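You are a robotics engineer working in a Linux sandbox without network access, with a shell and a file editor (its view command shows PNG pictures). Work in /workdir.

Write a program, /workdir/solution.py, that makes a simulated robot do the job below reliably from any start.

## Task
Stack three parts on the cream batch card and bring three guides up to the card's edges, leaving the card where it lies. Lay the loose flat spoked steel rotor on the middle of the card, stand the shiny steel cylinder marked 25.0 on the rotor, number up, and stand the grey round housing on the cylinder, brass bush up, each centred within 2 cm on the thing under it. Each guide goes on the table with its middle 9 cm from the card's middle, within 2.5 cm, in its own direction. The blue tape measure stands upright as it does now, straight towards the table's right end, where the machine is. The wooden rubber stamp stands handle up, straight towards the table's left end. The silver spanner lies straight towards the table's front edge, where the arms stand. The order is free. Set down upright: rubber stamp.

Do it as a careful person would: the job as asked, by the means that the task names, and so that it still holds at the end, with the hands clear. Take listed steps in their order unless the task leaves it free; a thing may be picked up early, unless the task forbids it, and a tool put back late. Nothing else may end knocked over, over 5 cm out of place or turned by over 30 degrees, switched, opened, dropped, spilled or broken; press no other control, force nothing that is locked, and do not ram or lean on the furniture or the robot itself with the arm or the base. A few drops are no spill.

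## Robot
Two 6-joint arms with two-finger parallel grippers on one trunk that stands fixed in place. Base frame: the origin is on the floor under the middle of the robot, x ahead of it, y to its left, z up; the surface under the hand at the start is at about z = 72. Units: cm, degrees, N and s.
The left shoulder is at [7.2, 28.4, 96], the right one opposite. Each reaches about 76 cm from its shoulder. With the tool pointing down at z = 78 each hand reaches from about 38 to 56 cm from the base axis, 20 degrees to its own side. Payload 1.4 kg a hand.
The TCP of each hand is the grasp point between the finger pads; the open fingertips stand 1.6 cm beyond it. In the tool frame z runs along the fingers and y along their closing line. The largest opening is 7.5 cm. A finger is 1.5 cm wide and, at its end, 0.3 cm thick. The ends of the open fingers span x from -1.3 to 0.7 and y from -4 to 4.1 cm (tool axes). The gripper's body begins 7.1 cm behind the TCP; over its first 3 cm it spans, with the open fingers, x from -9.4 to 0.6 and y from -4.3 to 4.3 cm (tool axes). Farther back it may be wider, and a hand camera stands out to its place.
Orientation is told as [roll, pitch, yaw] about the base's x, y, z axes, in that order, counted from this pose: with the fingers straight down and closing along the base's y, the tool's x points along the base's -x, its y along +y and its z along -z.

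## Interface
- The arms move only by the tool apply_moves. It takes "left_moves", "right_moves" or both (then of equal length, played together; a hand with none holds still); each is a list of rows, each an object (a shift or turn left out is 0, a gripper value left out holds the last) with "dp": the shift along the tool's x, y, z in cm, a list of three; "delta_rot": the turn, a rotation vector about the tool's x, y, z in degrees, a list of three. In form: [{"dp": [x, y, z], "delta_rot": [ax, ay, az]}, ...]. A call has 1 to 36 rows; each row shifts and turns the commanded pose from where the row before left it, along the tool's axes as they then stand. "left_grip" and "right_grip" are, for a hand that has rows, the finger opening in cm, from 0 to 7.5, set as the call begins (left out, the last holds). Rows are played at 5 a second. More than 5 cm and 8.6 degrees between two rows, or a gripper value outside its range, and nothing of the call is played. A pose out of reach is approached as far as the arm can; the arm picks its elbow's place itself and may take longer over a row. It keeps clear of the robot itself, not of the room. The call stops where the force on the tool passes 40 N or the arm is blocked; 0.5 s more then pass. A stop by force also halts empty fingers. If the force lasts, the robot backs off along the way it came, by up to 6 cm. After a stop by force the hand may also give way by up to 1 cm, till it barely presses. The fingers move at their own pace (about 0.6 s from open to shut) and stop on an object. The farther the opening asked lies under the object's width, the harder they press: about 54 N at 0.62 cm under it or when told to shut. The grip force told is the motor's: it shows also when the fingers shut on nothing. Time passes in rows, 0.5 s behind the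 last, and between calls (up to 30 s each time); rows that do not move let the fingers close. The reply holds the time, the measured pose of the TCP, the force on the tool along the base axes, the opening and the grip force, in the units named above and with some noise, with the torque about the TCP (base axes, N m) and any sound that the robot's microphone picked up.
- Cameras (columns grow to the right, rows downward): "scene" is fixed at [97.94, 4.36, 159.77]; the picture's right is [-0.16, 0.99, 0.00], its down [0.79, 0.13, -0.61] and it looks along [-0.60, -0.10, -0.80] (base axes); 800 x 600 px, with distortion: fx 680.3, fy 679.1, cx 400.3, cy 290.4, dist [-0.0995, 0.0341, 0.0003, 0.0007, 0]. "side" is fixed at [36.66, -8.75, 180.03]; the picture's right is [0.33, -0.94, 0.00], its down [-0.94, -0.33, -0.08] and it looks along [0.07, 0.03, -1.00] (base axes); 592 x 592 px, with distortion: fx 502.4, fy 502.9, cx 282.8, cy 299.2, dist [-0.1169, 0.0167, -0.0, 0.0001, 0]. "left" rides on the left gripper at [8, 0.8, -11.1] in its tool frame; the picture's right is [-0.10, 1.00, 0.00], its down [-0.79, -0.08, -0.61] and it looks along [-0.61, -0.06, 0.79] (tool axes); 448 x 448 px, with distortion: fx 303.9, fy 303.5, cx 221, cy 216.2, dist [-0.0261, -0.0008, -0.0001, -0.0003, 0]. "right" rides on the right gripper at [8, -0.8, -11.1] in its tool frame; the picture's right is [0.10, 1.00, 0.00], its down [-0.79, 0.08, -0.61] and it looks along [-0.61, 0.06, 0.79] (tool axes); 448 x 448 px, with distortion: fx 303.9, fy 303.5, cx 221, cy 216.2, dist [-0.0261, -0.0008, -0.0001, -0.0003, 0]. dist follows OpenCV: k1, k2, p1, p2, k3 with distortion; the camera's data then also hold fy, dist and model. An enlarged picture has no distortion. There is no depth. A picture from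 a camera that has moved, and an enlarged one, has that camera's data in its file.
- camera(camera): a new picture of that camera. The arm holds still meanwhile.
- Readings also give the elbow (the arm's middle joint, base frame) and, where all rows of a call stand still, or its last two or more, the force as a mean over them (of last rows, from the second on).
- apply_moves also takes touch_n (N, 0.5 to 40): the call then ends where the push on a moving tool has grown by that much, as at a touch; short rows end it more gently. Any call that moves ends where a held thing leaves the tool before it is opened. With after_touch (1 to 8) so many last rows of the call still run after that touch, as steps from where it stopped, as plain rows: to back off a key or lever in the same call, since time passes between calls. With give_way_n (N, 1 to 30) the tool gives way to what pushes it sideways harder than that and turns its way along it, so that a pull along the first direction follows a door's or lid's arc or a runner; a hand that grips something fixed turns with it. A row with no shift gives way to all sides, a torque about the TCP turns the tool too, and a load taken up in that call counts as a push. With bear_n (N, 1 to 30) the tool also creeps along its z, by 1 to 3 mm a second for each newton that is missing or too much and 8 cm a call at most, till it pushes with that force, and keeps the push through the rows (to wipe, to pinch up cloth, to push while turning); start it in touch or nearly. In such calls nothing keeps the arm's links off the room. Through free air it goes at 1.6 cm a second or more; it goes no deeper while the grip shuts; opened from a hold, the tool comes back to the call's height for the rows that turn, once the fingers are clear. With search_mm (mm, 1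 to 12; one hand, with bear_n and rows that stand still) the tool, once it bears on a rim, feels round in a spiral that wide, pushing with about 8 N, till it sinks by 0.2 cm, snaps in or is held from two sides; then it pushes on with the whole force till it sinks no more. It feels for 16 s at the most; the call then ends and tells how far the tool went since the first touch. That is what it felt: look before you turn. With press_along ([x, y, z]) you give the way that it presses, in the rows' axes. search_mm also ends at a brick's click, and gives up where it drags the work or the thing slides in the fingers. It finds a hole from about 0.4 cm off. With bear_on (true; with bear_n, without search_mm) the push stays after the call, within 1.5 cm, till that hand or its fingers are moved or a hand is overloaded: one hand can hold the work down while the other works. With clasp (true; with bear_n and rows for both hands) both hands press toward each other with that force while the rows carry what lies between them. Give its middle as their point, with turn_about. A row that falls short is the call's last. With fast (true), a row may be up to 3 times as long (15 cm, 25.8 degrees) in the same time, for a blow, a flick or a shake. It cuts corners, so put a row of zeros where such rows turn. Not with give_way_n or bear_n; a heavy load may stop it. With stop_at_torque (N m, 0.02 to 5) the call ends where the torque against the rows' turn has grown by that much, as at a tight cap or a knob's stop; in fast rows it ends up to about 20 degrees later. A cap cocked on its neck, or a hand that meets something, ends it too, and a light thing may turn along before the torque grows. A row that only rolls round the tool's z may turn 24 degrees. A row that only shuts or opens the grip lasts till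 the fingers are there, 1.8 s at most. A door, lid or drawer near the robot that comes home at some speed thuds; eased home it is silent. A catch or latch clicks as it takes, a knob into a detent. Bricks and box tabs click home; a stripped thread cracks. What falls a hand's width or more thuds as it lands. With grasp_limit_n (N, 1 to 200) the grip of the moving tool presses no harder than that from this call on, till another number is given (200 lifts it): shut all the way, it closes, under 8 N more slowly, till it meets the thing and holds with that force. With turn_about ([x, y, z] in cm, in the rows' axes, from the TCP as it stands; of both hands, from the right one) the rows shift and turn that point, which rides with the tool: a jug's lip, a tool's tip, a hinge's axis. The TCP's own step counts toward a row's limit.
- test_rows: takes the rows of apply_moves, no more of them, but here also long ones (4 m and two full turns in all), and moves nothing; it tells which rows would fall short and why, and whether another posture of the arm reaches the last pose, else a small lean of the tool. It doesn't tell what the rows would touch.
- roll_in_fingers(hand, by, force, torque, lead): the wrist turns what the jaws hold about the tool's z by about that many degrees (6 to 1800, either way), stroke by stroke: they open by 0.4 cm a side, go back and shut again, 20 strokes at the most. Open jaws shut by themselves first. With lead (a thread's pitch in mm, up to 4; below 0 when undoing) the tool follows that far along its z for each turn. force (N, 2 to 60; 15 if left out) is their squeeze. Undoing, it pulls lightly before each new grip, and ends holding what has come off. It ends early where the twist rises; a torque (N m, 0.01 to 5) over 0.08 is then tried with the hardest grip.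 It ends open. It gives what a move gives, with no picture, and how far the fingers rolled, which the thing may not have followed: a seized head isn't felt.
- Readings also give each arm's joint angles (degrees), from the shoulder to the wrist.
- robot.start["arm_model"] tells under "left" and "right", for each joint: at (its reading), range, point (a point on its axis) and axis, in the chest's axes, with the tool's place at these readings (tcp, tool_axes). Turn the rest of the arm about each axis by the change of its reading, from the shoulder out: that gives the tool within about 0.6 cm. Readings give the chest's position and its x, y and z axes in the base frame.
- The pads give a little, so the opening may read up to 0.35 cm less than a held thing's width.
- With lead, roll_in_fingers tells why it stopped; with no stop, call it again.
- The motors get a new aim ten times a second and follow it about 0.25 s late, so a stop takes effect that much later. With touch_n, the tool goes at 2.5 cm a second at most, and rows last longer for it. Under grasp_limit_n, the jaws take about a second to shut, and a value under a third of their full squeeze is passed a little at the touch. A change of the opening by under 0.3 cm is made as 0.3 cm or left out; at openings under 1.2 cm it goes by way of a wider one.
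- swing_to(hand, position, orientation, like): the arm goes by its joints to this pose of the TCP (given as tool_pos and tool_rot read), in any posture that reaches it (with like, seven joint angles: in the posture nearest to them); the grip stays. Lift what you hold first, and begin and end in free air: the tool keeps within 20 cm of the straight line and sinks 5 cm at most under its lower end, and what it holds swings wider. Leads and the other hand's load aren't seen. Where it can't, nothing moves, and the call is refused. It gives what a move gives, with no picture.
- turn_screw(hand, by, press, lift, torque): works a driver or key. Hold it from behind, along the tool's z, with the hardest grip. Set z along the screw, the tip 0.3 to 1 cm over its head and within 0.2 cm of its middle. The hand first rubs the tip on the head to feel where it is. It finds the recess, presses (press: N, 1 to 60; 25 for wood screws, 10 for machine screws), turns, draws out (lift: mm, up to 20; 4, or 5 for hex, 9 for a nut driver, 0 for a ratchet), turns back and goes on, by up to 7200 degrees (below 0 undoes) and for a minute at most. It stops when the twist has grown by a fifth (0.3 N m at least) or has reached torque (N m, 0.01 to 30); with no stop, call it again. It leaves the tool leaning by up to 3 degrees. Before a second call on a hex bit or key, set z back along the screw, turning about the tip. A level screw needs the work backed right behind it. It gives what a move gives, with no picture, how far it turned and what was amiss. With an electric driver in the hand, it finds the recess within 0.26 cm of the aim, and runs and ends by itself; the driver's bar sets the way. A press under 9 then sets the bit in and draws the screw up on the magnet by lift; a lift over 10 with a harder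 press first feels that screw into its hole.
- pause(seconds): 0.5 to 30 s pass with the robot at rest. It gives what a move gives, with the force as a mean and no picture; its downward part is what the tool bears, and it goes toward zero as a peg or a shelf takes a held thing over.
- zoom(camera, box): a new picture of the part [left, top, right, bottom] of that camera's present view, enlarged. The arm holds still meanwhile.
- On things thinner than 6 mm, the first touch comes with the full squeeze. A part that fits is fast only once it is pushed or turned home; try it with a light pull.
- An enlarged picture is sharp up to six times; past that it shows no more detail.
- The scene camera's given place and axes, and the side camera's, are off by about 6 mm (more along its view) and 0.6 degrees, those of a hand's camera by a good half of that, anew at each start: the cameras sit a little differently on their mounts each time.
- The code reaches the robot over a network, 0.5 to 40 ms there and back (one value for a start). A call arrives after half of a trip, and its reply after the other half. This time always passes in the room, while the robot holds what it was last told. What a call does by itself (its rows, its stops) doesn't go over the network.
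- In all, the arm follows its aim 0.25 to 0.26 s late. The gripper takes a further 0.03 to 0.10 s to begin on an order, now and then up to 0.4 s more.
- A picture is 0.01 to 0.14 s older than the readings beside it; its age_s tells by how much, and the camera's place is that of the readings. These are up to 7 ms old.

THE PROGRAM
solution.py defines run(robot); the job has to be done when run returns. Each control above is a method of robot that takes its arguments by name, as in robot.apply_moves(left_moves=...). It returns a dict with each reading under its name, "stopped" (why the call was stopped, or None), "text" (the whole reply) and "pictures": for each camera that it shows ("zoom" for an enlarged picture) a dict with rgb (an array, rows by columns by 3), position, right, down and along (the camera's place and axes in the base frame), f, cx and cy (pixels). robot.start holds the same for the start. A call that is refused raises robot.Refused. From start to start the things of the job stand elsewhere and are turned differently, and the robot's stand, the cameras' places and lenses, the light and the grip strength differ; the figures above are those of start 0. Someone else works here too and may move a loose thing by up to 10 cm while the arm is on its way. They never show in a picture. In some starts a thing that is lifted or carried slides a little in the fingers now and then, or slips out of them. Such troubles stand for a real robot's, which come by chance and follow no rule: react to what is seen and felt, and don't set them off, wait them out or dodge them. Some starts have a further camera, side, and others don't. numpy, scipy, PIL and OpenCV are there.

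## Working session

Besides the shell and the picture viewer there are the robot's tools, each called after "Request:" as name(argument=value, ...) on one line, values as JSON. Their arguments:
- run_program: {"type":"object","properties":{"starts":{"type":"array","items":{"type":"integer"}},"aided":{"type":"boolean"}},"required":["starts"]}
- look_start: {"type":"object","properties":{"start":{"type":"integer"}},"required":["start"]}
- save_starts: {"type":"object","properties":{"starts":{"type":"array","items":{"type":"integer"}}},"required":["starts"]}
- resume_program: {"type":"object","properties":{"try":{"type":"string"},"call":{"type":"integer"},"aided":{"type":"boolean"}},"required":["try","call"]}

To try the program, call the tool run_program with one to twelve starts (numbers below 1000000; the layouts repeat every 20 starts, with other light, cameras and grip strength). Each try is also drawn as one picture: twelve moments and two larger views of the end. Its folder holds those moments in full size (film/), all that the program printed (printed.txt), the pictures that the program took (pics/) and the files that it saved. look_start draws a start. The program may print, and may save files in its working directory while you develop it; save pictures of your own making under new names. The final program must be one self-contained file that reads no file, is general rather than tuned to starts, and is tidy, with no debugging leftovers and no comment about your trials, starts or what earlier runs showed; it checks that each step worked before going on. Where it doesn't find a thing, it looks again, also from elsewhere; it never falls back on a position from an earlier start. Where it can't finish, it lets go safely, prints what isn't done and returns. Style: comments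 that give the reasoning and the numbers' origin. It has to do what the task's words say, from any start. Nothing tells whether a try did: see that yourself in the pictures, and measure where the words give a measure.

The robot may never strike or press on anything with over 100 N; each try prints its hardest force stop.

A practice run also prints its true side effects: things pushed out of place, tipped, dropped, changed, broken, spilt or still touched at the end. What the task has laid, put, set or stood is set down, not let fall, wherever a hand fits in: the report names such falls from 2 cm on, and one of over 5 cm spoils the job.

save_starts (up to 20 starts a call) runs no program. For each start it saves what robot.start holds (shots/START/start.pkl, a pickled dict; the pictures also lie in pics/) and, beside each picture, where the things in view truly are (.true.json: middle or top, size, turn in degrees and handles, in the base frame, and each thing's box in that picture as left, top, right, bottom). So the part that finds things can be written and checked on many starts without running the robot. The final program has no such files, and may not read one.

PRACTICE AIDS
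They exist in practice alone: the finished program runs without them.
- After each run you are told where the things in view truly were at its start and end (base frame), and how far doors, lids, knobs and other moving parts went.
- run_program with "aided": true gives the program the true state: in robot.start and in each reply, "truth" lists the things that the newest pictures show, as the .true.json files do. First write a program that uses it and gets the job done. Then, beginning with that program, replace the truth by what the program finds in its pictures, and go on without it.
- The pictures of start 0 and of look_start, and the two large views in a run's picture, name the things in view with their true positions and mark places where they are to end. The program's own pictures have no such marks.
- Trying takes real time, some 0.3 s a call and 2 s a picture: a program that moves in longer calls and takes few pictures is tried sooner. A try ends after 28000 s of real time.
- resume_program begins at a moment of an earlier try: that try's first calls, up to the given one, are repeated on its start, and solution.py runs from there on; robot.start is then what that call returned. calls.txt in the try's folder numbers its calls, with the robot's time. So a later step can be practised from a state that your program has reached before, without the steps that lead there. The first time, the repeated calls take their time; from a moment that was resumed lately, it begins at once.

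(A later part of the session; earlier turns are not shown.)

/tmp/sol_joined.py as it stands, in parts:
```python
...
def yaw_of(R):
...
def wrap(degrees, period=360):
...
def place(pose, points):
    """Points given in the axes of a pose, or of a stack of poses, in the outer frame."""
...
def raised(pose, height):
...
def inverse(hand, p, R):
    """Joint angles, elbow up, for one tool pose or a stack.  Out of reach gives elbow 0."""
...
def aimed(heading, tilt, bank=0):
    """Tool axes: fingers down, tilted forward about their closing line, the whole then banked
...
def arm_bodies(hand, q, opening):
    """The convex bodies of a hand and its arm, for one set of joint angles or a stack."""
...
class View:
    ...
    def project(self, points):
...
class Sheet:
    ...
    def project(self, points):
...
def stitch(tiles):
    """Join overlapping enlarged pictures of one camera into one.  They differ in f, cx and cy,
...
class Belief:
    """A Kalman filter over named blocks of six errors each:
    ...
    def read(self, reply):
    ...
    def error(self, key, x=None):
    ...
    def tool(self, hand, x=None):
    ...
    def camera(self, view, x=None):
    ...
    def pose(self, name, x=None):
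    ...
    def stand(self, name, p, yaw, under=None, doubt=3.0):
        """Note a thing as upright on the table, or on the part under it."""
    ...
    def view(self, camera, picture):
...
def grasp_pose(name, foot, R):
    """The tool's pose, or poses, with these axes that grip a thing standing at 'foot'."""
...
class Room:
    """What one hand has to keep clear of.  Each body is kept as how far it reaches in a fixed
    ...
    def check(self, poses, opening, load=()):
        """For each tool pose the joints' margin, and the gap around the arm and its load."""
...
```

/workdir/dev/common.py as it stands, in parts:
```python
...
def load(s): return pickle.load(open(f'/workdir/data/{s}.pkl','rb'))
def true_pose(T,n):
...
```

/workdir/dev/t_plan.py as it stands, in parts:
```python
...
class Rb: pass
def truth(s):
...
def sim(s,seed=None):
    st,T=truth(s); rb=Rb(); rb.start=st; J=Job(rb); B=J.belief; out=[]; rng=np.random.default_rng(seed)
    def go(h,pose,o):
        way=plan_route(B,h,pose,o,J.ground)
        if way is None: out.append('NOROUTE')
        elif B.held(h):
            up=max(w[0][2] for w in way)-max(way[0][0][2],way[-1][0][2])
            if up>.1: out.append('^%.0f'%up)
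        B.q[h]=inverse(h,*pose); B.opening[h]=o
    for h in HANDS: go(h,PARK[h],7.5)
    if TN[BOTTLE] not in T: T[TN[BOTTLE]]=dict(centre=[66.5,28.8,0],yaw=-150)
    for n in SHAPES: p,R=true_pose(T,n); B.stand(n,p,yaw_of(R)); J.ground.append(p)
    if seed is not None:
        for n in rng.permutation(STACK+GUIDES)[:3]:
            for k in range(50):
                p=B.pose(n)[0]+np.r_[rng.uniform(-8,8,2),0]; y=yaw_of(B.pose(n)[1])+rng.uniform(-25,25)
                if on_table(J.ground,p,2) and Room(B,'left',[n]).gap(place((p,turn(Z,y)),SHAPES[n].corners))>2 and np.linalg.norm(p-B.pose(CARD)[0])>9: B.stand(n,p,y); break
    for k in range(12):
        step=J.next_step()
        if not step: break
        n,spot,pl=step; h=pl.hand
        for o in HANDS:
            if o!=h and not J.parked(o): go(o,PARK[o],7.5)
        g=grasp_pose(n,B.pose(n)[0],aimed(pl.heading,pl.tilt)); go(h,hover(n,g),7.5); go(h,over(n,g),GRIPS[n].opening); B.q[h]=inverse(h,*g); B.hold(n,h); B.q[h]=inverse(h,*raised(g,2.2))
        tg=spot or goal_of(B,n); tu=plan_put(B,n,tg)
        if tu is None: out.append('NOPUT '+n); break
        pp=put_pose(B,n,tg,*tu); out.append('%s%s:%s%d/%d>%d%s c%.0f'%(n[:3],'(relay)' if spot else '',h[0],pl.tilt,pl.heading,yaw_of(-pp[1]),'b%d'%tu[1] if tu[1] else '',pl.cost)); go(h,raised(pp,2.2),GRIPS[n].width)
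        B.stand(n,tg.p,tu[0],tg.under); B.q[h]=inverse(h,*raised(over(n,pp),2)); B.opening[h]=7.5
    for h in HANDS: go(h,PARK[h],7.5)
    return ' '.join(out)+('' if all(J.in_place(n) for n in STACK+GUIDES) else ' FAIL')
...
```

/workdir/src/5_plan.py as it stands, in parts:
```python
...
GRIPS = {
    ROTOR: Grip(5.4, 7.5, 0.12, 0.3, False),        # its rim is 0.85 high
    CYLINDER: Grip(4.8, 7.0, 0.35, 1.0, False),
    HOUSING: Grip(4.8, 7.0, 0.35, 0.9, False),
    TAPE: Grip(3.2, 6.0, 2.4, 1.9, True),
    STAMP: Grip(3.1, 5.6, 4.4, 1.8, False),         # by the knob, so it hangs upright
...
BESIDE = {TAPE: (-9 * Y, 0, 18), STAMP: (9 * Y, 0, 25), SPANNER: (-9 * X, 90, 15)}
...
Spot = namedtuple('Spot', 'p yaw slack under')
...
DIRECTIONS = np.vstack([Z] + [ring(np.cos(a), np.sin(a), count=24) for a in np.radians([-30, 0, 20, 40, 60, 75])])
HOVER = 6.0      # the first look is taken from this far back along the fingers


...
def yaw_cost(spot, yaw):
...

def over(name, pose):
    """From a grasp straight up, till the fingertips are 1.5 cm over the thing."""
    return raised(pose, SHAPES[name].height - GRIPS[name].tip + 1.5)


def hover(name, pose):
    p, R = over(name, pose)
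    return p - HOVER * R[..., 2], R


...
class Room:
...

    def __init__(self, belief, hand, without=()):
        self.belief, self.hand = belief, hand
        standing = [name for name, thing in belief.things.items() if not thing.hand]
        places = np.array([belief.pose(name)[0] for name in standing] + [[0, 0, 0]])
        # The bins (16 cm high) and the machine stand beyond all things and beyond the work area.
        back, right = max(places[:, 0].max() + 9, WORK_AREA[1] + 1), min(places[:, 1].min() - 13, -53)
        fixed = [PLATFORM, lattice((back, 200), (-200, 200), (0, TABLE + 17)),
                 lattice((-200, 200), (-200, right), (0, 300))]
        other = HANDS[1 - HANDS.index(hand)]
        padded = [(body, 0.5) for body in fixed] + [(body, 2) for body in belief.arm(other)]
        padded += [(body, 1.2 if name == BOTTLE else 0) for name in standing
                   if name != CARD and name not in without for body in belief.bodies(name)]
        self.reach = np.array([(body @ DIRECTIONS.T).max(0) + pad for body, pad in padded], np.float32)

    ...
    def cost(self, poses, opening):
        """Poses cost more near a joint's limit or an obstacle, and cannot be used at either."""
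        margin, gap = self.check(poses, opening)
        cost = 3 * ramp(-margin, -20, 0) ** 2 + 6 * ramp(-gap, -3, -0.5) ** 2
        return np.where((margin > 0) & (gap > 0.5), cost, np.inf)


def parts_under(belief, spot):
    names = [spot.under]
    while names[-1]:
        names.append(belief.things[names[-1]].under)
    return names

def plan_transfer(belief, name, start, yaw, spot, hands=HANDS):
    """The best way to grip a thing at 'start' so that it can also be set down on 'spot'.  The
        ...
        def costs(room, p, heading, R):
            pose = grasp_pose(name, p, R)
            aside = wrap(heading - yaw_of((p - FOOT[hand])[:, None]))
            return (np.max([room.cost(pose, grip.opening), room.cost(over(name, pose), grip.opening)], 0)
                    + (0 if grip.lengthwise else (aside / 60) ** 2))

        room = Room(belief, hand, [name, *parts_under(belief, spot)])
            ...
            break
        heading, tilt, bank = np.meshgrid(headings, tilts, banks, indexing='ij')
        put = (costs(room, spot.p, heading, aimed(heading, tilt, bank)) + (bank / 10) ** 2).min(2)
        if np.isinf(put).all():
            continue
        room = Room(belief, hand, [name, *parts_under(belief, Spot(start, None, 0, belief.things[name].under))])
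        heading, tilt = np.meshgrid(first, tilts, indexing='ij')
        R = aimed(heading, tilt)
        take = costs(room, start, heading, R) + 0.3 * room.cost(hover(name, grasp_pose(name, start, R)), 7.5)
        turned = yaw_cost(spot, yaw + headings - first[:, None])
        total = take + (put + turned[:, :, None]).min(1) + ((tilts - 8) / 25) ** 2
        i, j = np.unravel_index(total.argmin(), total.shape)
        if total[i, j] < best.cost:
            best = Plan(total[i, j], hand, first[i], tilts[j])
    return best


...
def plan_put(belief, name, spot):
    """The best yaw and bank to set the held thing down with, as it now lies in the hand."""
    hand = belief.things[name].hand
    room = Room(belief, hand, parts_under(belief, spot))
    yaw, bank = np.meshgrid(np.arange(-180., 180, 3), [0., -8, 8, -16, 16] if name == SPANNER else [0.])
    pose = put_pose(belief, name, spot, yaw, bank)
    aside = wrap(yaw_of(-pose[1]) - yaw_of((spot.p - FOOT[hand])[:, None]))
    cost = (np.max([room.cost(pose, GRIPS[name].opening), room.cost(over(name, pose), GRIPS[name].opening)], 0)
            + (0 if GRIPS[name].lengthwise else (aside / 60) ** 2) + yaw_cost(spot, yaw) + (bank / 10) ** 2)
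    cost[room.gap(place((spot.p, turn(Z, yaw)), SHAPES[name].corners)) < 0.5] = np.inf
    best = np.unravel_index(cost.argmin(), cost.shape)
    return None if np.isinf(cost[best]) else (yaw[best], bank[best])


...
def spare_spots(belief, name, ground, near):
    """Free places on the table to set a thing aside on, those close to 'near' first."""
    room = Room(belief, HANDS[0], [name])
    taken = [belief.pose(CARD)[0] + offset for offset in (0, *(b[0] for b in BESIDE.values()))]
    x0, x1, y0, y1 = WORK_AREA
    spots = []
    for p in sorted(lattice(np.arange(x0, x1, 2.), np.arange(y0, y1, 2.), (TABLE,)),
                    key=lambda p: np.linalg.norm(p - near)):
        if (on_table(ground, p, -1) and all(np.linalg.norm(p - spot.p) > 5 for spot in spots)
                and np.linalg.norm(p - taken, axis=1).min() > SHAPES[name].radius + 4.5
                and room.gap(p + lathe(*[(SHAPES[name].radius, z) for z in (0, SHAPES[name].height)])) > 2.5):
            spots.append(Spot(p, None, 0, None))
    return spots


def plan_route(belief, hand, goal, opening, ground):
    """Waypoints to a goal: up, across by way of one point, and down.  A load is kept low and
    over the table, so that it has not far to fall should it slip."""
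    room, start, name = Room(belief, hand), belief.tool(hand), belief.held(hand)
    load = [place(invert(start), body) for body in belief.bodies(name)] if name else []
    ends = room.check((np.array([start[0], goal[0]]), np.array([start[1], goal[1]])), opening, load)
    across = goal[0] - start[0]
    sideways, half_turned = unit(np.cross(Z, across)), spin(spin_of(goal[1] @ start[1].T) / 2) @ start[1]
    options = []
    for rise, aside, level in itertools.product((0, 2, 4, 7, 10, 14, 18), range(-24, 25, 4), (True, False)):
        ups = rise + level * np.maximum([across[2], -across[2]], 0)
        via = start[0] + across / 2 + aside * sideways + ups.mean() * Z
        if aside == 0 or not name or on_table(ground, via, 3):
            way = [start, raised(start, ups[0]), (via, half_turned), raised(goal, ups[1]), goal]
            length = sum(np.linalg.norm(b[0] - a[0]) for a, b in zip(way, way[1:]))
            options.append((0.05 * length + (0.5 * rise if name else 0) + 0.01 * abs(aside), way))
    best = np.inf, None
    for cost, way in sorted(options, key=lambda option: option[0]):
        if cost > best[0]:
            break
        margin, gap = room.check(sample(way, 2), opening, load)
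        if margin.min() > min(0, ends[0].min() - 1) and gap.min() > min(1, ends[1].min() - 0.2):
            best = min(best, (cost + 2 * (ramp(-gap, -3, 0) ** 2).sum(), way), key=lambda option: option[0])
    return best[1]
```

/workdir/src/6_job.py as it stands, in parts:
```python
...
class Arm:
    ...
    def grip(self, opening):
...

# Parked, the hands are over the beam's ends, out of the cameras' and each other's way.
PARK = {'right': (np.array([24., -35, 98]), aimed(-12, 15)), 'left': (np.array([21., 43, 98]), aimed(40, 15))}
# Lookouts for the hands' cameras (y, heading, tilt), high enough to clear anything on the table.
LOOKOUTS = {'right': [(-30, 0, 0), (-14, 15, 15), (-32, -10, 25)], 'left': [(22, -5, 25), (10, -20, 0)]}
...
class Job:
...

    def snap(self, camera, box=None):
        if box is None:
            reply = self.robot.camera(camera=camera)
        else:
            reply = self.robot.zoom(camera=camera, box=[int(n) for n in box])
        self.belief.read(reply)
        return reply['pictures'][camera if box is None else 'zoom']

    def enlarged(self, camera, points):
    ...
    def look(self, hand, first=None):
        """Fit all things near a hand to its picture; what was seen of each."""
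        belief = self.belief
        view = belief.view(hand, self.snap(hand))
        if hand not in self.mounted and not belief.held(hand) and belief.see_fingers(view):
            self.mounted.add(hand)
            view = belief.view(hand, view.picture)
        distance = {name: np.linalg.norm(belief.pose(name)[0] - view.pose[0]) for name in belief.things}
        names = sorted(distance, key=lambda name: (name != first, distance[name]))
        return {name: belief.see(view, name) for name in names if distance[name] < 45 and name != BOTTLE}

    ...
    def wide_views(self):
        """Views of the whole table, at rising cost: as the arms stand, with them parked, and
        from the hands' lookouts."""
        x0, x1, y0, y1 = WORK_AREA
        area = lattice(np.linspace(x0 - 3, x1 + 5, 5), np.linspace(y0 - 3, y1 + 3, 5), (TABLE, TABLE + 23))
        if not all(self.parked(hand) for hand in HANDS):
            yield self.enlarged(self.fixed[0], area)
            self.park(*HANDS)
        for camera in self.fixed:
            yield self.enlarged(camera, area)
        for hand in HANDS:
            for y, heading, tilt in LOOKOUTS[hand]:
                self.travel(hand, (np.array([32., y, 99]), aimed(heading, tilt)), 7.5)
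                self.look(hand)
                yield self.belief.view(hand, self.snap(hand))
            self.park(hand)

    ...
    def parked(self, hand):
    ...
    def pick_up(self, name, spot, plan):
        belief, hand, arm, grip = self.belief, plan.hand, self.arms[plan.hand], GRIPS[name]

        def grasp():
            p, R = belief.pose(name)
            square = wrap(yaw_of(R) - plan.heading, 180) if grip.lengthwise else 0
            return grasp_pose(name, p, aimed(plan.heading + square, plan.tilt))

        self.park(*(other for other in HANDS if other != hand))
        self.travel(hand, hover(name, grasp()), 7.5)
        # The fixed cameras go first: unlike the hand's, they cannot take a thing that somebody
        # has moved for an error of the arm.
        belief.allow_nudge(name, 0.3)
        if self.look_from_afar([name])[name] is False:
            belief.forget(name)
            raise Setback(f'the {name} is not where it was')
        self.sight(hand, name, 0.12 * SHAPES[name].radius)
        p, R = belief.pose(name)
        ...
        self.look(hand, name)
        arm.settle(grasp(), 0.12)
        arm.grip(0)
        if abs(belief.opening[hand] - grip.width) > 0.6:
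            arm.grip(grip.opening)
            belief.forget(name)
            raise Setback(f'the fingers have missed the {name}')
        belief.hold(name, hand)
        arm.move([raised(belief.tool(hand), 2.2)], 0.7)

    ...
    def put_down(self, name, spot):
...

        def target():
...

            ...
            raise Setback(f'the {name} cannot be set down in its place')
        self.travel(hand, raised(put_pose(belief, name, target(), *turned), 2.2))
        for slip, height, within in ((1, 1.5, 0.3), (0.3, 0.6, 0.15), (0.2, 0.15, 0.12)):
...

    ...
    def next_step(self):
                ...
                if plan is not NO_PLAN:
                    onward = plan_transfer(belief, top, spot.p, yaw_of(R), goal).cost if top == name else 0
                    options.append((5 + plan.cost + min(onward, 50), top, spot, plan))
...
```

```bash
cd /workdir/dev; cat > t_dbg.py <<'E'
from t_plan import *
s=int(sys.argv[1]); n=sys.argv[2]; h=sys.argv[3]
st,T=truth(s); rb=Rb(); rb.start=st; J=Job(rb); B=J.belief
if len(sys.argv)>4:
    ims=[]
    for c in ('scene',):
        v=B.view(c,st['pictures'][c]); im=cv2.resize(v.rgb[...,::-1].astype(np.uint8),None,fx=1.6,fy=1.6)
        for b in [PLATFORM]+B.arm('left')+B.arm('right')+[place(true_pose(T,BOTTLE),p) for p in SHAPES[BOTTLE].parts]:
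            cv2.polylines(im,[cv2.convexHull(np.rint(v.project(b)*1.6).astype(np.int32))],True,(0,0,255),1)
        cv2.imwrite('/tmp/o.png',im)
for k in HANDS: B.q[k]=inverse(k,*PARK[k])
for m in SHAPES: p,R=true_pose(T,m); B.stand(m,p,yaw_of(R))
room=Room(B,h,[n]); hs=np.arange(-90,91,15.); ts=np.arange(-10,61,10.)
H,Tt=np.meshgrid(hs,ts); pose=grasp_pose(n,B.pose(n)[0],aimed(H,Tt))
np.set_printoptions(linewidth=200,precision=1,suppress=True)
print(hs); m,g=room.check(pose,GRIPS[n].opening); print(m.round(0)); print(g)
E
python3 t_dbg.py 2 "rubber stamp" left 1
```

```text
[-90. -75. -60. -45. -30. -15.   0.  15.  30.  45.  60.  75.  90.]
[[-16. -16. -16. -16. -16. -16. -16. -16. -16. -16. -16. -16. -16.]
 [-16. -16. -16. -16. -16. -16. -16. -16. -16. -16. -16. -16. -16.]
 [-16. -16. -16. -16. -16. -16. -16. -16. -16. -16. -16. -16. -16.]
 [-16. -16. -16.  -0.   7.  10.  10.   7.  -1. -16. -16. -16. -16.]
 [-16. -12.  17.  28.  34.  37.  37.  34.  27.  16. -16. -16. -16.]
 [-16.   9.  32.  44.  51.  54.  54.  50.  43.  30.   7. -16. -16.]
 [-16.  18.  38.  48.  60.  61.  61.  59.  47.  37.  16. -16. -16.]
 [-16.  22.  29.  42.  53.  48.  48.  54.  41.  29.  21. -16. -24.]]
[[-9.  -9.  -9.  -9.  -9.  -9.  -9.  -9.  -9.  -9.  -9.  -9.  -9. ]
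 [-9.  -9.  -9.  -9.  -9.  -9.  -9.  -9.  -9.  -9.  -9.  -9.  -9. ]
 [-9.  -9.  -9.  -9.  -9.  -9.  -9.  -9.  -9.  -9.  -9.  -9.  -9. ]
 [-9.  -9.  -9.  -1.8 -1.4 -1.3 -1.6 -2.2 -2.6 -9.  -9.  -9.  -9. ]
 [-9.  -9.  -2.7 -2.1 -1.5 -1.3 -1.3 -1.9 -1.8 -1.1 -9.  -9.  -9. ]
 [-9.  -5.  -3.4 -2.4 -1.6 -1.1 -1.3 -1.6 -0.8 -0.   0.5 -9.  -9. ]
 [-9.  -4.  -3.4 -2.5 -1.5 -1.2 -1.5 -0.6  0.2  0.9  1.6 -9.  -9. ]
 [-9.  -4.1 -3.9 -2.7 -1.6 -1.1 -0.2 -0.2  0.1  0.7  1.5 -9.  -9. ]]
```

View /tmp/o.png

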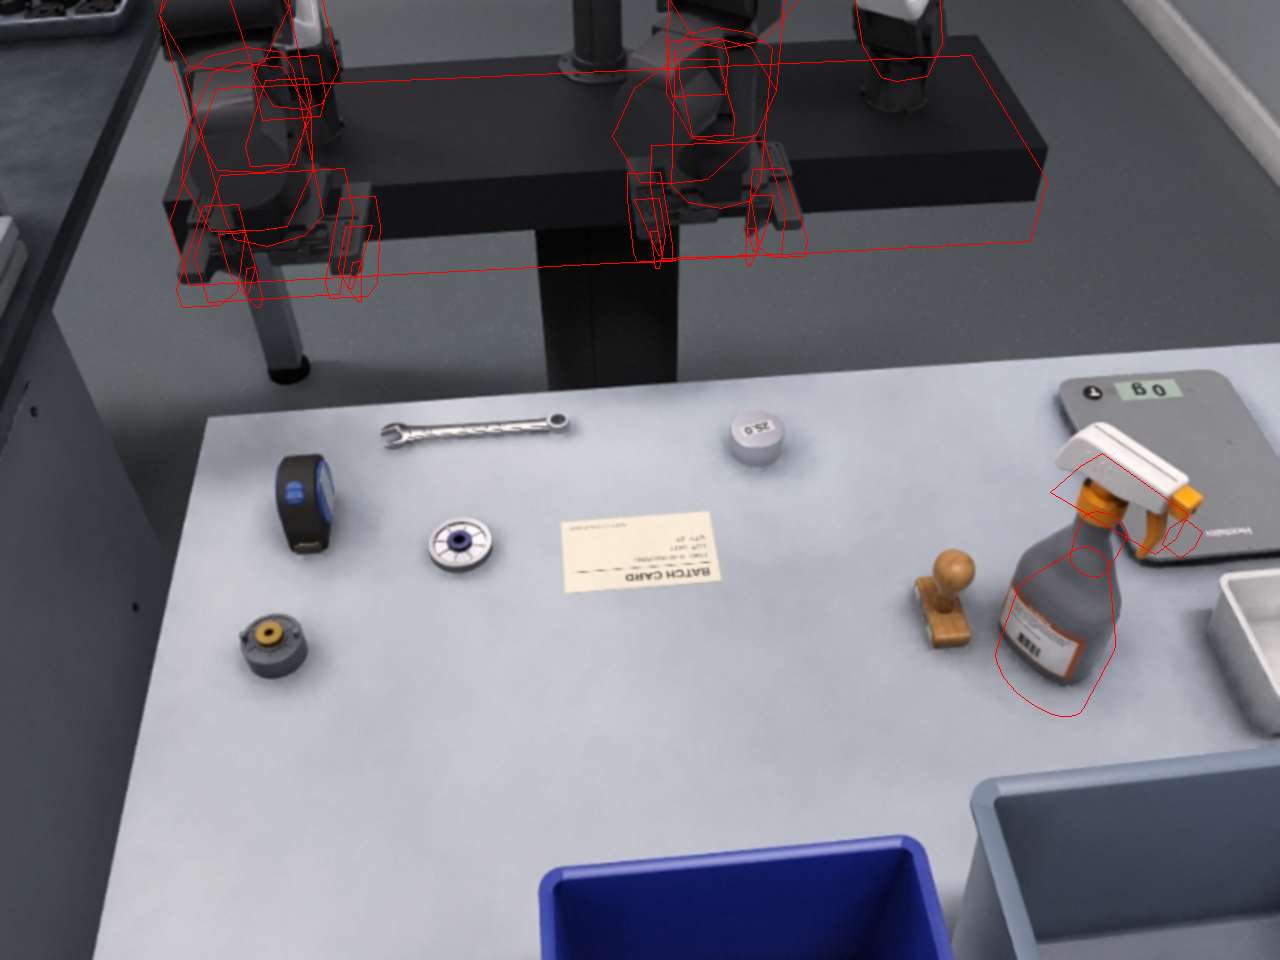

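```bash
cd /workdir; python3 - <<'E'
import re
p='src/5_plan.py'; s=open(p).read()
s=s.replace('''def over(name, pose):
    """From a grasp straight up, till the fingertips are 1.5 cm over the thing."""
    return raised(pose, SHAPES[name].height - GRIPS[name].tip + 1.5)


def hover(name, pose):
    p, R = over(name, pose)
    return p - HOVER * R[..., 2], R
''','''def over(name, pose, farther=0):
    """From a grasp back along the fingers, till their tips are 1.5 cm higher than the thing."""
    p, R = pose
    back = (SHAPES[name].height - GRIPS[name].tip + 1.5) / -R[..., 2, 2:] + farther
    return p - back * R[..., 2], R
''')
s=s.replace('''HOVER = 6.0      # the first look is taken from this far back along the fingers
''','''HOVER = 6.0      # the first look is taken from this much farther back along the fingers
LIFT = 2.2       # a load is lifted by this much before it travels
# Parked, the hands are over the beam's ends, out of the cameras' and each other's way.
PARK = {'right': (np.array([24., -35, 98]), aimed(-12, 15)), 'left': (np.array([21., 43, 98]), aimed(40, 15))}
''')
s=s.replace('''    def __init__(self, belief, hand, without=()):
        self.belief, self.hand = belief, hand''','''    def __init__(self, belief, hand, without=(), alone=True):
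        """'alone': the other hand will have been parked."""
        self.belief, self.hand = belief, hand''')
s=s.replace('''        padded = [(body, 0.5) for body in fixed] + [(body, 2) for body in belief.arm(other)]
''','''        arm = arm_bodies(other, inverse(other, *PARK[other]), 7.5) if alone else belief.arm(other)
        padded = [(body, 0.5) for body in fixed] + [(body, 2) for body in arm]
''')
s=s.replace('''        return np.where((margin > 0) & (gap > 0.5), cost, np.inf)
''','''        return np.where((margin > 0) & (gap > 0.5), cost, np.inf)

    def grasp_cost(self, name, poses):
        """The cost of working at a grasp: the empty hand comes and goes along its fingers, the
        loaded one from above."""
        return np.max([self.cost(pose, GRIPS[name].opening)
                       for pose in (poses, over(name, poses), raised(poses, LIFT))], 0)
''')
s=s.replace('''            pose = grasp_pose(name, p, R)
            aside = wrap(heading - yaw_of((p - FOOT[hand])[:, None]))
            return (np.max([room.cost(pose, grip.opening), room.cost(over(name, pose), grip.opening)], 0)
                    + (0 if grip.lengthwise else (aside / 60) ** 2))
''','''            aside = wrap(heading - yaw_of((p - FOOT[hand])[:, None]))
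            return room.grasp_cost(name, grasp_pose(name, p, R)) + (0 if grip.lengthwise else (aside / 60) ** 2)
''')
s=s.replace("room.cost(hover(name, grasp_pose(name, start, R)), 7.5)","room.cost(over(name, grasp_pose(name, start, R), HOVER), 7.5)")
s=s.replace('''    cost = (np.max([room.cost(pose, GRIPS[name].opening), room.cost(over(name, pose), GRIPS[name].opening)], 0)
            + (0 if GRIPS[name].lengthwise else (aside / 60) ** 2) + yaw_cost(spot, yaw) + (bank / 10) ** 2)
''','''    cost = (room.grasp_cost(name, pose) + (0 if GRIPS[name].lengthwise else (aside / 60) ** 2)
            + yaw_cost(spot, yaw) + (bank / 10) ** 2)
''')
s=s.replace("spots.append(Spot(p, None, 0, None))","spots.append(Spot(p, BESIDE[name][1] if GRIPS[name].lengthwise else None, 60, None))")
s=s.replace("room, start, name = Room(belief, hand), belief","room, start, name = Room(belief, hand, alone=False), belief")
open(p,'w').write(s)
p='src/6_job.py'; s=open(p).read()
s=s.replace('''# Parked, the hands are over the beam's ends, out of the cameras' and each other's way.
PARK = {'right': (np.array([24., -35, 98]), aimed(-12, 15)), 'left': (np.array([21., 43, 98]), aimed(40, 15))}
''','')
s=s.replace("hover(name, grasp())","over(name, grasp(), HOVER)").replace("raised(belief.tool(hand), 2.2)","raised(belief.tool(hand), LIFT)").replace("*turned), 2.2))","*turned), LIFT))")
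s=s.replace("onward = plan_transfer(belief, top, spot.p, yaw_of(R), goal)","onward = plan_transfer(belief, top, spot.p, spot.yaw or 0, goal)")
open(p,'w').write(s)
p='dev/t_plan.py'; s=open(p).read(); s=s.replace("hover(n,g)","over(n,g,HOVER)"); open(p,'w').write(s)
E
cd dev; export OMP_NUM_THREADS=1 OPENBLAS_NUM_THREADS=1; (timeout 550 python3 t_plan.py 0 20 > /tmp/a.txt 2>&1 &  timeout 550 python3 t_plan.py 20 60 > /tmp/b.txt 2>&1; wait); cat /tmp/a.txt; grep -E "FAIL|NO|relay|Error" /tmp/b.txt
```

```text
0 rot:r30/-45>6 c2 cyl:r30/22>4 c1 hou:r25/-15>0 c2 tap:r30/0>3 c1 rub:r30/22>10 c2 spa:r10/90>90 c1 2s
1 rot:r20/15>24 c0 cyl:r20/37>25 c0 hou:r20/15>26 c0 tap:r15/0>0 c0 rub:l25/-15>-14 c1 spa:r10/90>90 c1 3s
2 rot:r20/15>31 c0 cyl:r20/52>32 c0 hou:r20/22>31 c0 tap:r15/0>0 c0 spa:r10/90>90 c1 rub:l50/52>49 c11 5s
3 rot:r40/15>20 c2 cyl:r40/52>19 c2 hou:r40/-45>20 c6 tap:r35/0>3 c2 rub:l50/-22>-22 c3 spa:r20/90>92b8 c1 2s
4 rot:r15/7>8 c0 cyl:r20/37>9 c0 hou:r20/-22>7 c1 tap:r15/0>0 c0 rub:r25/37>34 c1 spa:r10/90>90 c1 3s
5 rot:r20/30>19 c0 cyl:r20/45>18 c0 hou:r25/7>19 c0 tap:r15/0>0 c0 rub:l35/-30>-29 c1 spa:r10/90>90 c1 3s
6 rot:l10/-52>-34 c0 cyl:l10/-30>-34 c0 hou:r10/0>41 c0 tap:r15/0>0 c0 rub:l5/-15>-14 c0 spa:r10/90>90 c1 4s
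7 rot:r10/-37>2 c0 ^2 cyl:r10/52>3 c0 hou:r10/-15>2 c0 tap:r15/0>0 c0 rub:r45/15>9 c3 spa:r10/90>90 c1 3s
8 rot:r20/-37>24 c1 cyl:r15/30>24 c0 hou:r15/-7>25 c0 tap:r15/0>0 c0 rub:l25/-30>-29 c0 spa:r10/90>90 c1 3s
9 rot:r15/-30>6 c0 ^4 cyl:r15/22>6 c0 hou:r15/-15>6 c0 tap:r15/0>0 c0 rub:r30/37>34 c1 spa:r10/90>90 c1 3s
10 rot:r15/-7>4 c0 cyl:r15/22>5 c0 hou:r20/-7>4 c0 tap:r15/0>0 c0 rub:r15/30>27 c0 ^2 spa:r10/90>90 c1 3s
11 rot:r10/7>25 c0 cyl:r20/90>24 c1 hou:r15/-7>25 c0 rub:r25/75>69 c1 spa:r10/90>89 c1 tap(relay):r-10/0>0 c1 tap:r15/0>0 c0 6s
12 rot:r20/22>28 c0 cyl:r20/30>25 c0 hou:r20/-30>27 c0 tap:r15/0>0 c0 rub:l25/-30>-29 c2 spa:r10/90>90 c1 3s
13 rot:r25/-15>19 c1 cyl:r30/30>17 c1 hou:r30/-15>17 c1 rub:r40/67>58 c2 spa:r10/90>90 c1 tap(relay):r0/0>0 c0 tap:r20/0>0 c1 4s
14 rot:r25/7>9 c1 cyl:r30/45>9 c1 hou:r30/-7>10 c1 tap:r25/0>3 c1 rub:r35/30>29 c1 spa:r10/90>89 c1 2s
15 rot:r20/-37>14 c2 ^2 cyl:r15/37>15 c0 hou:r15/0>14 c0 tap:r15/0>0 c0 rub:r25/45>42 c1 spa:r10/90>90 c1 3s
16 rot:r25/-37>15 c1 cyl:r15/67>16 c0 hou:r15/-22>16 c0 tap:r15/0>0 c0 rub:r25/30>29 c0 spa:r10/-90>89 c1 3s
17 rot:r10/15>15 c0 cyl:r15/52>14 c0 hou:r10/-7>16 c0 tap:r15/0>0 c0 rub:l25/-15>-20 c3 spa:r10/90>90 c1 4s
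18 rot:r40/-7>24 c2 cyl:r40/37>22 c2 hou:r40/-7>22 c3 tap:r35/0>3 c1 rub:l40/-22>-22 c2 spa:r15/90>92b8 c1 2s
19 rot:r0/-52>6 c1 cyl:r15/45>8 c0 hou:r10/-22>7 c0 tap:r15/0>0 c0 rub:r5/45>41 c0 spa:r10/90>89 c1 4s
31 rot:r10/7>25 c0 cyl:r20/90>25 c1 hou:r15/-7>25 c0 rub:r25/67>56 c1 spa:r10/90>89 c1 tap(relay):r-10/0>0 c1 tap:r15/0>0 c0 6s
33 rot:r25/15>17 c1 cyl:r30/22>18 c1 hou:r30/-15>17 c1 rub:r40/67>51 c2 spa:r10/90>90 c1 tap(relay):r0/0>0 c0 tap:r20/0>0 c1 4s
53 rot:r25/-15>19 c1 cyl:r30/30>17 c1 hou:r30/-15>17 c1 rub:r40/60>45 c2 spa:r10/70>90 c1 tap(relay):r0/0>0 c0 tap:r20/0>0 c1 4s
```

```bash
cd /workdir; ls runs | tail -5; d=$(ls -d runs/* | tail -1); ls $d $d/pics | head -40; head -5 $d/calls.txt; python3 -c "
import pickle
d=pickle.load(open('data/20.pkl','rb')); print(d['r']['text']); print(d['start']['truth'][:3])"
```

```text
006_start33
006_start35
006_start36
006_start38
006_start39
runs/006_start39:
calls.txt
film
film.png
pics
printed.txt
solution.py

runs/006_start39/pics:
000_left.json
000_left.png
000_right.json
000_right.png
000_scene.json
000_scene.png
000_side.json
000_side.png
004_scene.json
004_scene.png
005_right.json
005_right.png
006_left.json
006_left.png
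007_side.json
007_side.png
008_zoom.json
008_zoom.png
009_zoom.json
009_zoom.png
010_zoom.json
010_zoom.png
011_zoom.json
011_zoom.png
012_zoom.json
012_zoom.png
013_zoom.json
013_zoom.png
014_zoom.json
014_zoom.png
015_zoom.json
1 1.4 s apply_moves
2 5.5 s apply_moves
3 5.6 s camera
4 5.6 s camera
5 5.7 s camera
time: 5.7
left_tool_pos: [20.87, 42.94, 97.86]
left_tool_rot: [-0.1, -15.1, 40.0]
left_force: [-0.4, -0.8, 0.2]
left_wrist_torque: [-0.02, 0.02, 0.01]
left_opening: 7.5
left_finger_force: 0.0
left_joint angles: [-41.2, -21.0, 0.0, 121.3, 64.7, 89.6, -1.1]
left_elbow: [0.39, 25.1, 120.6]
right_tool_pos: [24.13, -31.15, 98.03]
right_tool_rot: [0.3, -15.2, 0.4]
right_force: [2.2, -1.2, 1.3]
right_wrist_torque: [0.02, 0.02, 0.03]
right_opening: 7.5
right_finger_force: 0.0
right_joint angles: [-4.0, -24.6, 0.0, 123.0, 66.5, 88.5, -4.3]
right_elbow: [-3.0, -29.4, 120.01]
left joints allow a turn about the tool's z of: [130.0, -130.0]
chest position: [-0.01, 0.01, 95.99]
chest axes: [[1.0, 0.0, 0.0], [0.0, 1.0, 0.0], [0.0, 0.0, 1.0]]
[{'name': 'rotor', 'centre': [47.5, -26.4, 72.6], 'size': [5.4, 5.4, 1.2], 'yaw': 21.0, 'tilt': 0, 'foot_top_z': [72.0, 73.2]}, {'name': 'batch card', 'centre': [63.8, -24.7, 72.0], 'size': [12.7, 7.6, 0.0], 'yaw': -90.0, 'tilt': 0, 'foot_top_z': [72.0, 72.0]}, {'name': 'setting master', 'centre': [44.5, -11.9, 73.2], 'size': [4.8, 4.8, 2.5], 'yaw': -33.0, 'tilt': 0, 'foot_top_z': [72.0, 74.5]}]
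```

```bash
cd /workdir; cat > dev/tail.py <<'E'


# ======== DEV ONLY ========
import pickle, time, traceback
TN={CARD:'batch card',ROTOR:'rotor',CYLINDER:'setting master',HOUSING:'tall housing',TAPE:'tape measure',STAMP:'rubber stamp',SPANNER:'spanner',BOTTLE:'machine cleaner bottle'}
LOG=[]; G={}
def log(*a): LOG.append('%3d %6.1f '%(len(G['rec'].calls),G['rec'].last['time'])+' '.join(str(x) for x in a))
def f2(v,n=2): return '['+' '.join('%.*f'%(n,x) for x in np.ravel(v))+']'
class Rec:
    def __init__(s,robot):
        s.robot,s.start,s.Refused,s.calls,s.truth,s.last=robot,robot.start,robot.Refused,[],{},robot.start
        s.note(robot.start)
    def note(s,r):
        new={}
        for t in r.get('truth') or []:
            if 'centre' in t and (t['name'] not in new or t['centre'][0]<new[t['name']]['centre'][0]): new[t['name']]=t
        for n,k in TN.items():
            if k in new and not (n==ROTOR and new[k]['centre'][0]>73):
                o=s.truth.get(n); s.truth[n]=new[k]
                if o and 'job' in G:
                    d=np.subtract(new[k]['centre'],o['centre']); th=G['job'].belief.things.get(n)
                    if (np.abs(d).max()>.25 or abs(new[k]['tilt']-o['tilt'])>3) and not (th and th.hand): log('TRUE MOVE',n,f2(d,1),'yaw',o['yaw'],new[k]['yaw'],'tilt',new[k]['tilt'])
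    def __getattr__(s,name):
        def f(**kw):
            r=getattr(s.robot,name)(**kw); s.last=r
            s.calls.append((name,kw,{k:(v if k!='pictures' else {c:{a:b for a,b in p.items() if a!='rgb'} for c,p in v.items()}) for k,v in r.items()}))
            s.note(r)
            if name=='apply_moves':
                h='left' if 'left_moves' in kw else 'right'
                log('  mv',h[0],len(kw[h+'_moves']),f2(r[h+'_tool_pos']),f2(r[h+'_tool_rot'],0),'F',f2(r[h+'_force'],0),'o',r[h+'_opening'],r[h+'_finger_force'],r['stopped'] or '', r['text'].split('time:')[0].strip()[:150])
            return r
        return f
def terr(B,n):
    t=G['rec'].truth.get(n)
    if not t or n not in B.things: return ''
    p,R=B.pose(n); c=place((p,R),SHAPES[n].middle*[0,0,1]); s='err'+f2(c-t['centre'])
    if SHAPES[n].period==180: s+=' y%.0f'%wrap(yaw_of(R)-t['yaw'],180)
    tl=np.degrees(np.arccos(np.clip(R[2,2],-1,1)))
    if tl>1.5 or t['tilt']>1: s+=' tilt %.0f/%s'%(tl,t['tilt'])
    return s
_fit=fit
def fit(view,shape,guess,spread,*a,**k):
    f=_fit(view,shape,guess,spread,*a,**k); G['fit']=(f,guess,spread); return f
_see=Belief.see
def see(B,view,name,*a,**k):
    G['fit']=None; r=_see(B,view,name,*a,**k)
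    if G['fit']:
        f,g,sp=G['fit']; log('    see',view.camera,name[:7],r,'s%.2f m%.2f'%(f.support,f.marks),'d'+f2(f.pose[0]-g[0]),'sd%.2f'%np.sqrt(np.diag(sp)[:3].max()),terr(B,name))
        if 'hook' in G: G['hook'](B,view,name,r,f,g)
    return r
Belief.see=see
def _wrapm(cls,m,fmt=None):
    o=getattr(cls,m)
    def w(s,*a,**k):
        log(m,*(fmt(s,*a,**k) if fmt else [x for x in a if isinstance(x,(str,float,int,set,list))]))
        try: return o(s,*a,**k)
        except Setback as e:
            if not getattr(e,'l',0): log('SETBACK',e); e.l=1
            raise
    setattr(cls,m,w)
for _m in ('put_down','recover','confirmed','find'): _wrapm(Job,_m)
_wrapm(Job,'pick_up',lambda s,n,sp,pl:[n,sp and f2(sp.p),pl.hand,'h%.0f t%.0f c%.1f'%(pl.heading,pl.tilt,pl.cost)])
_wrapm(Belief,'hold',lambda s,n,h:[n,terr(s,n)]); _wrapm(Belief,'forget')
def run(robot):
    G['rec']=rec=Rec(robot); t0=time.process_time()
    try:
        G['job']=J=Job(rec); J.run()
    except Exception:
        log(traceback.format_exc()); print(traceback.format_exc()[-700:])
    for k in J.belief.index:
        if k not in SHAPES: log(k,f2(J.belief.error(k)))
    T=rec.truth
    if CARD in T:
        def off(n):
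            g=np.array(T[UNDER.get(n,CARD)]['centre'])+BESIDE.get(n,[0])[0]
            return '%s %.1f%s'%(n[:3],np.hypot(*(T[n]['centre']-g)[:2]),' tilt%s'%T[n]['tilt'] if T[n]['tilt']>2 else '')
        print('true:',', '.join(off(n) for n in STACK+GUIDES if n in T))
    print('calls %d, time %.0f, cpu %.0f'%(len(rec.calls),rec.last['time'],time.process_time()-t0))
    if not G.get('replay'):
        open('log.txt','w').write('\n'.join(LOG)+'\n')
        pickle.dump((robot.start,rec.calls),open('rec.pkl','wb'))
E
cat > build.sh <<'E'
#!/bin/bash
cd /workdir; cat src/[0-9]*.py > solution.py; [ "$1" = final ] || cat dev/tail.py >> solution.py; python3 -m py_compile solution.py && echo built $1
E
chmod +x build.sh; ./build.sh
```

```text
built
```

Request:
run_program(starts=[1], aided=true)

```text
start 1: the program crashed; ended at 6 s after 3 calls; force stops 0; side effects: none; picture: runs/007_start1/film.png
truly, at the start (base frame, cm): rotor middle [41.2, -19.3, 72.6], turned 119.0 degrees; batch card middle [55.6, -5.7, 72.0], turned -90.0 degrees; setting master middle [45.7, 2.0, 73.2], turned 9.0 degrees; tall housing middle [55.0, -37.0, 73.5], turned -90.0 degrees; tape measure middle [44.0, -33.2, 75.3], turned 0.0 degrees; stores table top [47.0, 0.0, 72.0], turned -90.0 degrees; rubber stamp middle [38.3, 26.1, 75.9], turned 0.0 degrees; spanner middle [28.7, -6.5, 72.4], turned -90.0 degrees; parts scale tare button middle [34.4, 35.5, 73.9], slid to -0.0 (shut 0.0, open 0.2); machine cleaner bottle middle [61.0, 23.0, 83.2], turned -150.0 degrees; machine cleaner bottle trigger middle [63.7, 24.5, 90.0], turned to -0.0 degrees (shut 0.0, open 20.0); brass bush middle [55.0, -37.0, 74.3], turned -90.0 degrees
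truly, at the end (base frame, cm): rotor middle [41.2, -19.3, 72.6], turned 119.0 degrees; batch card middle [55.6, -5.7, 72.0], turned -90.0 degrees; setting master middle [45.7, 2.0, 73.2], turned 9.0 degrees; tall housing middle [55.0, -37.0, 73.5], turned -90.0 degrees; tape measure middle [44.0, -33.2, 75.3], turned 0.0 degrees; stores table top [47.0, 0.0, 72.0], turned -90.0 degrees; rubber stamp middle [38.3, 26.1, 75.9], turned 0.0 degrees; spanner middle [28.7, -6.5, 72.4], turned -90.0 degrees; parts scale tare button middle [34.4, 35.5, 73.9], slid to -0.0 (shut 0.0, open 0.2); parts scale middle [43.0, 41.0, 72.9], turned -90.0 degrees; brass bush middle [55.0, -37.0, 74.3], turned -90.0 degrees
truly, parts that move: parts scale tare button slides from 0 (shut) to 2 (open) mm: -0 at the start, -0 to -0 on the way, -0 at the end; machine cleaner bottle trigger turns from 0 (shut) to 20 (open) degrees: -0 at the start, -0 to -0 on the way, -0 at the end
Traceback (most recent call last):
  File "solution.py", line 1539, in run
    G['job']=J=Job(rec); J.run()
                         ~~~~~^^
  File "solution.py", line 1456, in run
    self.find(missing)
    ~~~~~~~~~^^^^^^^^^
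  File "solution.py", line 1528, in w
    try: return o(s,*a,**k)
                ~^^^^^^^^^^
  File "solution.py", line 1277, in find
    for view in filter(None, self.wide_views()):
                ~~~~~~^^^^^^^^^^^^^^^^^^^^^^^^^
  File "solution.py", line 1267, in wide_views
    yield self.enlarged(camera, area)
          ~~~~~~~~~~~~~^^^^^^^^^^^^^^
  File "solution.py", line 1232, in enlarged
    return self.belief.view(camera, stitch([self.snap(camera, [*c, *(c + size)]) for c in corners]))
                                            ~~~~~~~~~^^^^^^^^^^^^^^^^^^^^^^^^^^^
  File "solution.py", line 1219, in snap
    self.belief.read(reply)
    ~~~~~~~~~~~~~~~~^^^^^^^
  File "solution.py", line 699, in read
    q = inverse(hand, *read_pose(reply, hand))
                       ~~~~~~~~~^^^^^^^^^^^^^
  File "solution.py", line 146, in read_pose
    R = Rotation.from_euler('xyz', reply[hand + '_tool_rot'], degrees=True).as_matrix()
                                   ~~~~~^^^^^^^^^^^^^^^^^^^^
KeyError: 'right_tool_rot'

During handling of the above exception, another exception occurred:

Traceback (most recent call last):
  File "solution.py", line 1541, in run
    log(traceback.format_exc()); print(traceback.format_exc()[-700:])
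    ~~~^^^^^^^^^^^^^^^^^^^^^^^^
  File "solution.py", line 1479, in log
    def log(*a): LOG.append('%3d %6.1f '%(len(G['rec'].calls),G['rec'].last['time'])+' '.join(str(x) for x in a))
                                                              ~~~~~~~~~~~~~^^^^^^^^
KeyError: 'time'
```

```bash
cd /workdir; python3 - <<'E'
p='src/6_job.py'; s=open(p).read()
s=s.replace('''    def snap(self, camera, box=None):
        if box is None:
            reply = self.robot.camera(camera=camera)
        else:
            reply = self.robot.zoom(camera=camera, box=[int(n) for n in box])
        self.belief.read(reply)
        return reply['pictures'][camera if box is None else 'zoom']
''','''    def snap(self, hand):
        reply = self.robot.camera(camera=hand)
        self.belief.read(reply)
        return self.belief.view(hand, reply['pictures'][hand])
''')
s=s.replace('''        return self.belief.view(camera, stitch([self.snap(camera, [*c, *(c + size)]) for c in corners]))
''','''        tiles = [self.robot.zoom(camera=camera, box=[int(n) for n in (*c, *(c + size))]) for c in corners]
        return self.belief.view(camera, stitch([tile['pictures']['zoom'] for tile in tiles]))
''')
s=s.replace("view = belief.view(hand, self.snap(hand))","view = self.snap(hand)").replace("yield self.belief.view(hand, self.snap(hand))","yield self.snap(hand)")
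open(p,'w').write(s)
p='dev/tail.py'; s=open(p).read()
s=s.replace("r=getattr(s.robot,name)(**kw); s.last=r","r=getattr(s.robot,name)(**kw); s.last=r if 'time' in r else s.last")
open(p,'w').write(s)
E
./build.sh
```

```text
built
```

Request:
run_program(starts=[1], aided=true)

```text
start 1: the program ran to its end; ended at 23 s after 11 calls; force stops 0; side effects: none; picture: runs/008_start1/film.png
truly, at the start (base frame, cm): rotor middle [41.2, -19.3, 72.6], turned 119.0 degrees; batch card middle [55.6, -5.7, 72.0], turned -90.0 degrees; setting master middle [45.7, 2.0, 73.2], turned 9.0 degrees; tall housing middle [55.0, -37.0, 73.5], turned -90.0 degrees; tape measure middle [44.0, -33.2, 75.3], turned 0.0 degrees; stores table top [47.0, 0.0, 72.0], turned -90.0 degrees; rubber stamp middle [38.3, 26.1, 75.9], turned 0.0 degrees; spanner middle [28.7, -6.5, 72.4], turned -90.0 degrees; parts scale tare button middle [34.4, 35.5, 73.9], slid to -0.0 (shut 0.0, open 0.2); machine cleaner bottle middle [61.0, 23.0, 83.2], turned -150.0 degrees; machine cleaner bottle trigger middle [63.7, 24.5, 90.0], turned to -0.0 degrees (shut 0.0, open 20.0); brass bush middle [55.0, -37.0, 74.3], turned -90.0 degrees
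truly, at the end (base frame, cm): rotor middle [41.2, -19.3, 72.6], turned 119.0 degrees; batch card middle [55.6, -5.7, 72.0], turned -90.0 degrees; setting master middle [45.7, 2.0, 73.2], turned 9.0 degrees; tall housing middle [55.0, -37.0, 73.5], turned -90.0 degrees; tape measure middle [44.0, -33.2, 75.3], turned 0.0 degrees; stores table top [47.0, 0.0, 72.0], turned -90.0 degrees; rubber stamp middle [38.3, 26.1, 75.9], turned 0.0 degrees; spanner middle [28.7, -6.5, 72.4], turned -90.0 degrees; brass bush middle [55.0, -37.0, 74.3], turned -90.0 degrees; parts scale tare button middle [34.4, 35.5, 73.9], slid to -0.0 (shut 0.0, open 0.2); parts scale middle [43.0, 41.0, 72.9], turned -90.0 degrees
truly, parts that move: parts scale tare button slides from 0 (shut) to 2 (open) mm: -0 at the start, -0 to -0 on the way, -0 at the end; machine cleaner bottle trigger turns from 0 (shut) to 20 (open) degrees: -0 at the start, -0 to -0 on the way, -0 at the end
adius)
    ~~~~~~~~~~^^^^^^^^^^^^^^^^^^^^^^^^^^^^^^^^^^^^^^^^
  File "solution.py", line 1305, in sight
    if not self.look(hand, name).get(name):
           ~~~~~~~~~^^^^^^^^^^^^
  File "solution.py", line 1235, in look
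    view = self.snap(hand)
  File "solution.py", line 1216, in snap
    self.belief.read(reply)
    ~~~~~~~~~~~~~~~~^^^^^^^
  File "solution.py", line 699, in read
    q = inverse(hand, *read_pose(reply, hand))
                       ~~~~~~~~~^^^^^^^^^^^^^
  File "solution.py", line 146, in read_pose
    R = Rotation.from_euler('xyz', reply[hand + '_tool_rot'], degrees=True).as_matrix()
                                   ~~~~~^^^^^^^^^^^^^^^^^^^^
KeyError: 'right_tool_rot'

true: rot 19.8, cyl 21.8, hou 40.1, tap 21.8, rub 28.6, spa 17.9
calls 11, time 23, cpu 14
```

```bash
cd /workdir; cat runs/008_start1/log.txt | head -40 | cut -c1-200; python3 -c "
import pickle
st,c=pickle.load(open('runs/008_start1/rec.pkl','rb'))
n,k,r=c[-1]; print(n,k,{a:b for a,b in r.items() if a!='truth'})"; ls runs/008_start1/pics | tr '\n' ' '
```

```text
  1    2.7   mv r 10 [23.91 -35.04 98.08] [0 -15 -12] F [2 -0 1] o 7.5 0.1  
  2    6.5   mv l 16 [20.84 42.89 97.80] [0 -14 40] F [-3 -1 -3] o 7.5 0.0  
  2    6.5 find {'spanner', 'rubber stamp', 'spray bottle', 'tape measure', 'cylinder', 'housing', 'card', 'rotor'}
  8    6.5     see scene card True s1.00 m1.00 d[-0.98 -0.73 -1.18] sd5.13 err[-1.56 -1.23 -0.00] y-0
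  8    6.5     see scene spray b True s0.76 m0.90 d[0.12 0.08 0.11] sd5.10 err[-1.89 -1.61 0.00]
  8    6.5     see scene housing True s0.91 m0.87 d[-0.06 -0.08 -0.05] sd5.12 err[-1.51 -1.36 -0.04]
  8    6.5     see scene rubber  True s0.87 m0.94 d[-0.28 -0.03 -0.26] sd5.11 err[-2.01 -1.30 -0.01] y0
  8    6.5     see scene tape me True s0.88 m0.81 d[0.21 0.20 0.21] sd5.10 err[-1.25 -0.92 0.09] y-1
  8    6.5     see scene rotor True s0.90 m0.99 d[-0.10 -0.08 -0.11] sd5.09 err[-1.68 -1.25 -0.00]
  8    6.5     see scene cylinde True s0.94 m0.82 d[-0.03 -0.02 -0.03] sd5.08 err[-1.69 -1.22 0.05]
  8    6.5     see scene spanner True s0.66 m0.86 d[-0.03 -0.03 -0.03] sd5.10 err[-1.80 -1.10 0.05] y-4
  8    6.5 pick_up rotor None right h15 t15 c0.1
  9   23.2   mv r 12 [36.85 -21.18 81.96] [-0 -15 15] F [0 -1 -0] o 7.5 0.1  
 10   23.2     see scene rotor True s0.97 m1.00 d[0.04 0.05 0.00] sd0.48 err[-1.71 -1.24 -0.00]
 11   23.2 Traceback (most recent call last):
  File "solution.py", line 1537, in run
    G['job']=J=Job(rec); J.run()
                         ~~~~~^^
  File "solution.py", line 1458, in run
    self.pick_up(name, spot, plan)
    ~~~~~~~~~~~~^^^^^^^^^^^^^^^^^^
  File "solution.py", line 1526, in w
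    try: return o(s,*a,**k)
                ~^^^^^^^^^^
  File "solution.py", line 1325, in pick_up
    self.sight(hand, name, 0.12 * SHAPES[name].radius)
    ~~~~~~~~~~^^^^^^^^^^^^^^^^^^^^^^^^^^^^^^^^^^^^^^^^
  File "solution.py", line 1305, in sight
    if not self.look(hand, name).get(name):
           ~~~~~~~~~^^^^^^^^^^^^
  File "solution.py", line 1235, in look
    view = self.snap(hand)
  File "solution.py", line 1216, in snap
    self.belief.read(reply)
    ~~~~~~~~~~~~~~~~^^^^^^^
  File "solution.py", line 699, in read
    q = inverse(hand, *read_pose(reply, hand))
                       ~~~~~~~~~^^^^^^^^^^^^^
  File "solution.py", line 146, in read_pose
    R = Rotation.from_euler('xyz', reply[hand + '_tool_rot'], degrees=True).as_matrix()
camera {'camera': 'right'} {'stopped': None, 'text': 'taken', 'taken': '', 'pictures': {'right': {'position': array([ 26.89, -24.73,  90.63]), 'right': array([-0.3495,  0.9366, -0.0259]), 'down': array([0.5666, 0.2334, 0.7903]), 'along': array([ 0.7462,  0.2615, -0.6122]), 'f': 303.9, 'cx': 221.0, 'cy': 216.2, 'fy': 303.5, 'dist': array([-0.0261, -0.0008, -0.0001, -0.0003,  0.    ]), 'model': 'radial', 'age_s': 0.043}}}
000_left.json 000_left.png 000_right.json 000_right.png 000_scene.json 000_scene.png 000_side.json 000_side.png 004_zoom.json 004_zoom.png 005_zoom.json 005_zoom.png 006_zoom.json 006_zoom.png 007_zoom.json 007_zoom.png 008_zoom.json 008_zoom.png 009_zoom.json 009_zoom.png 012_zoom.json 012_zoom.png 013_right.json 013_right.png 
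```

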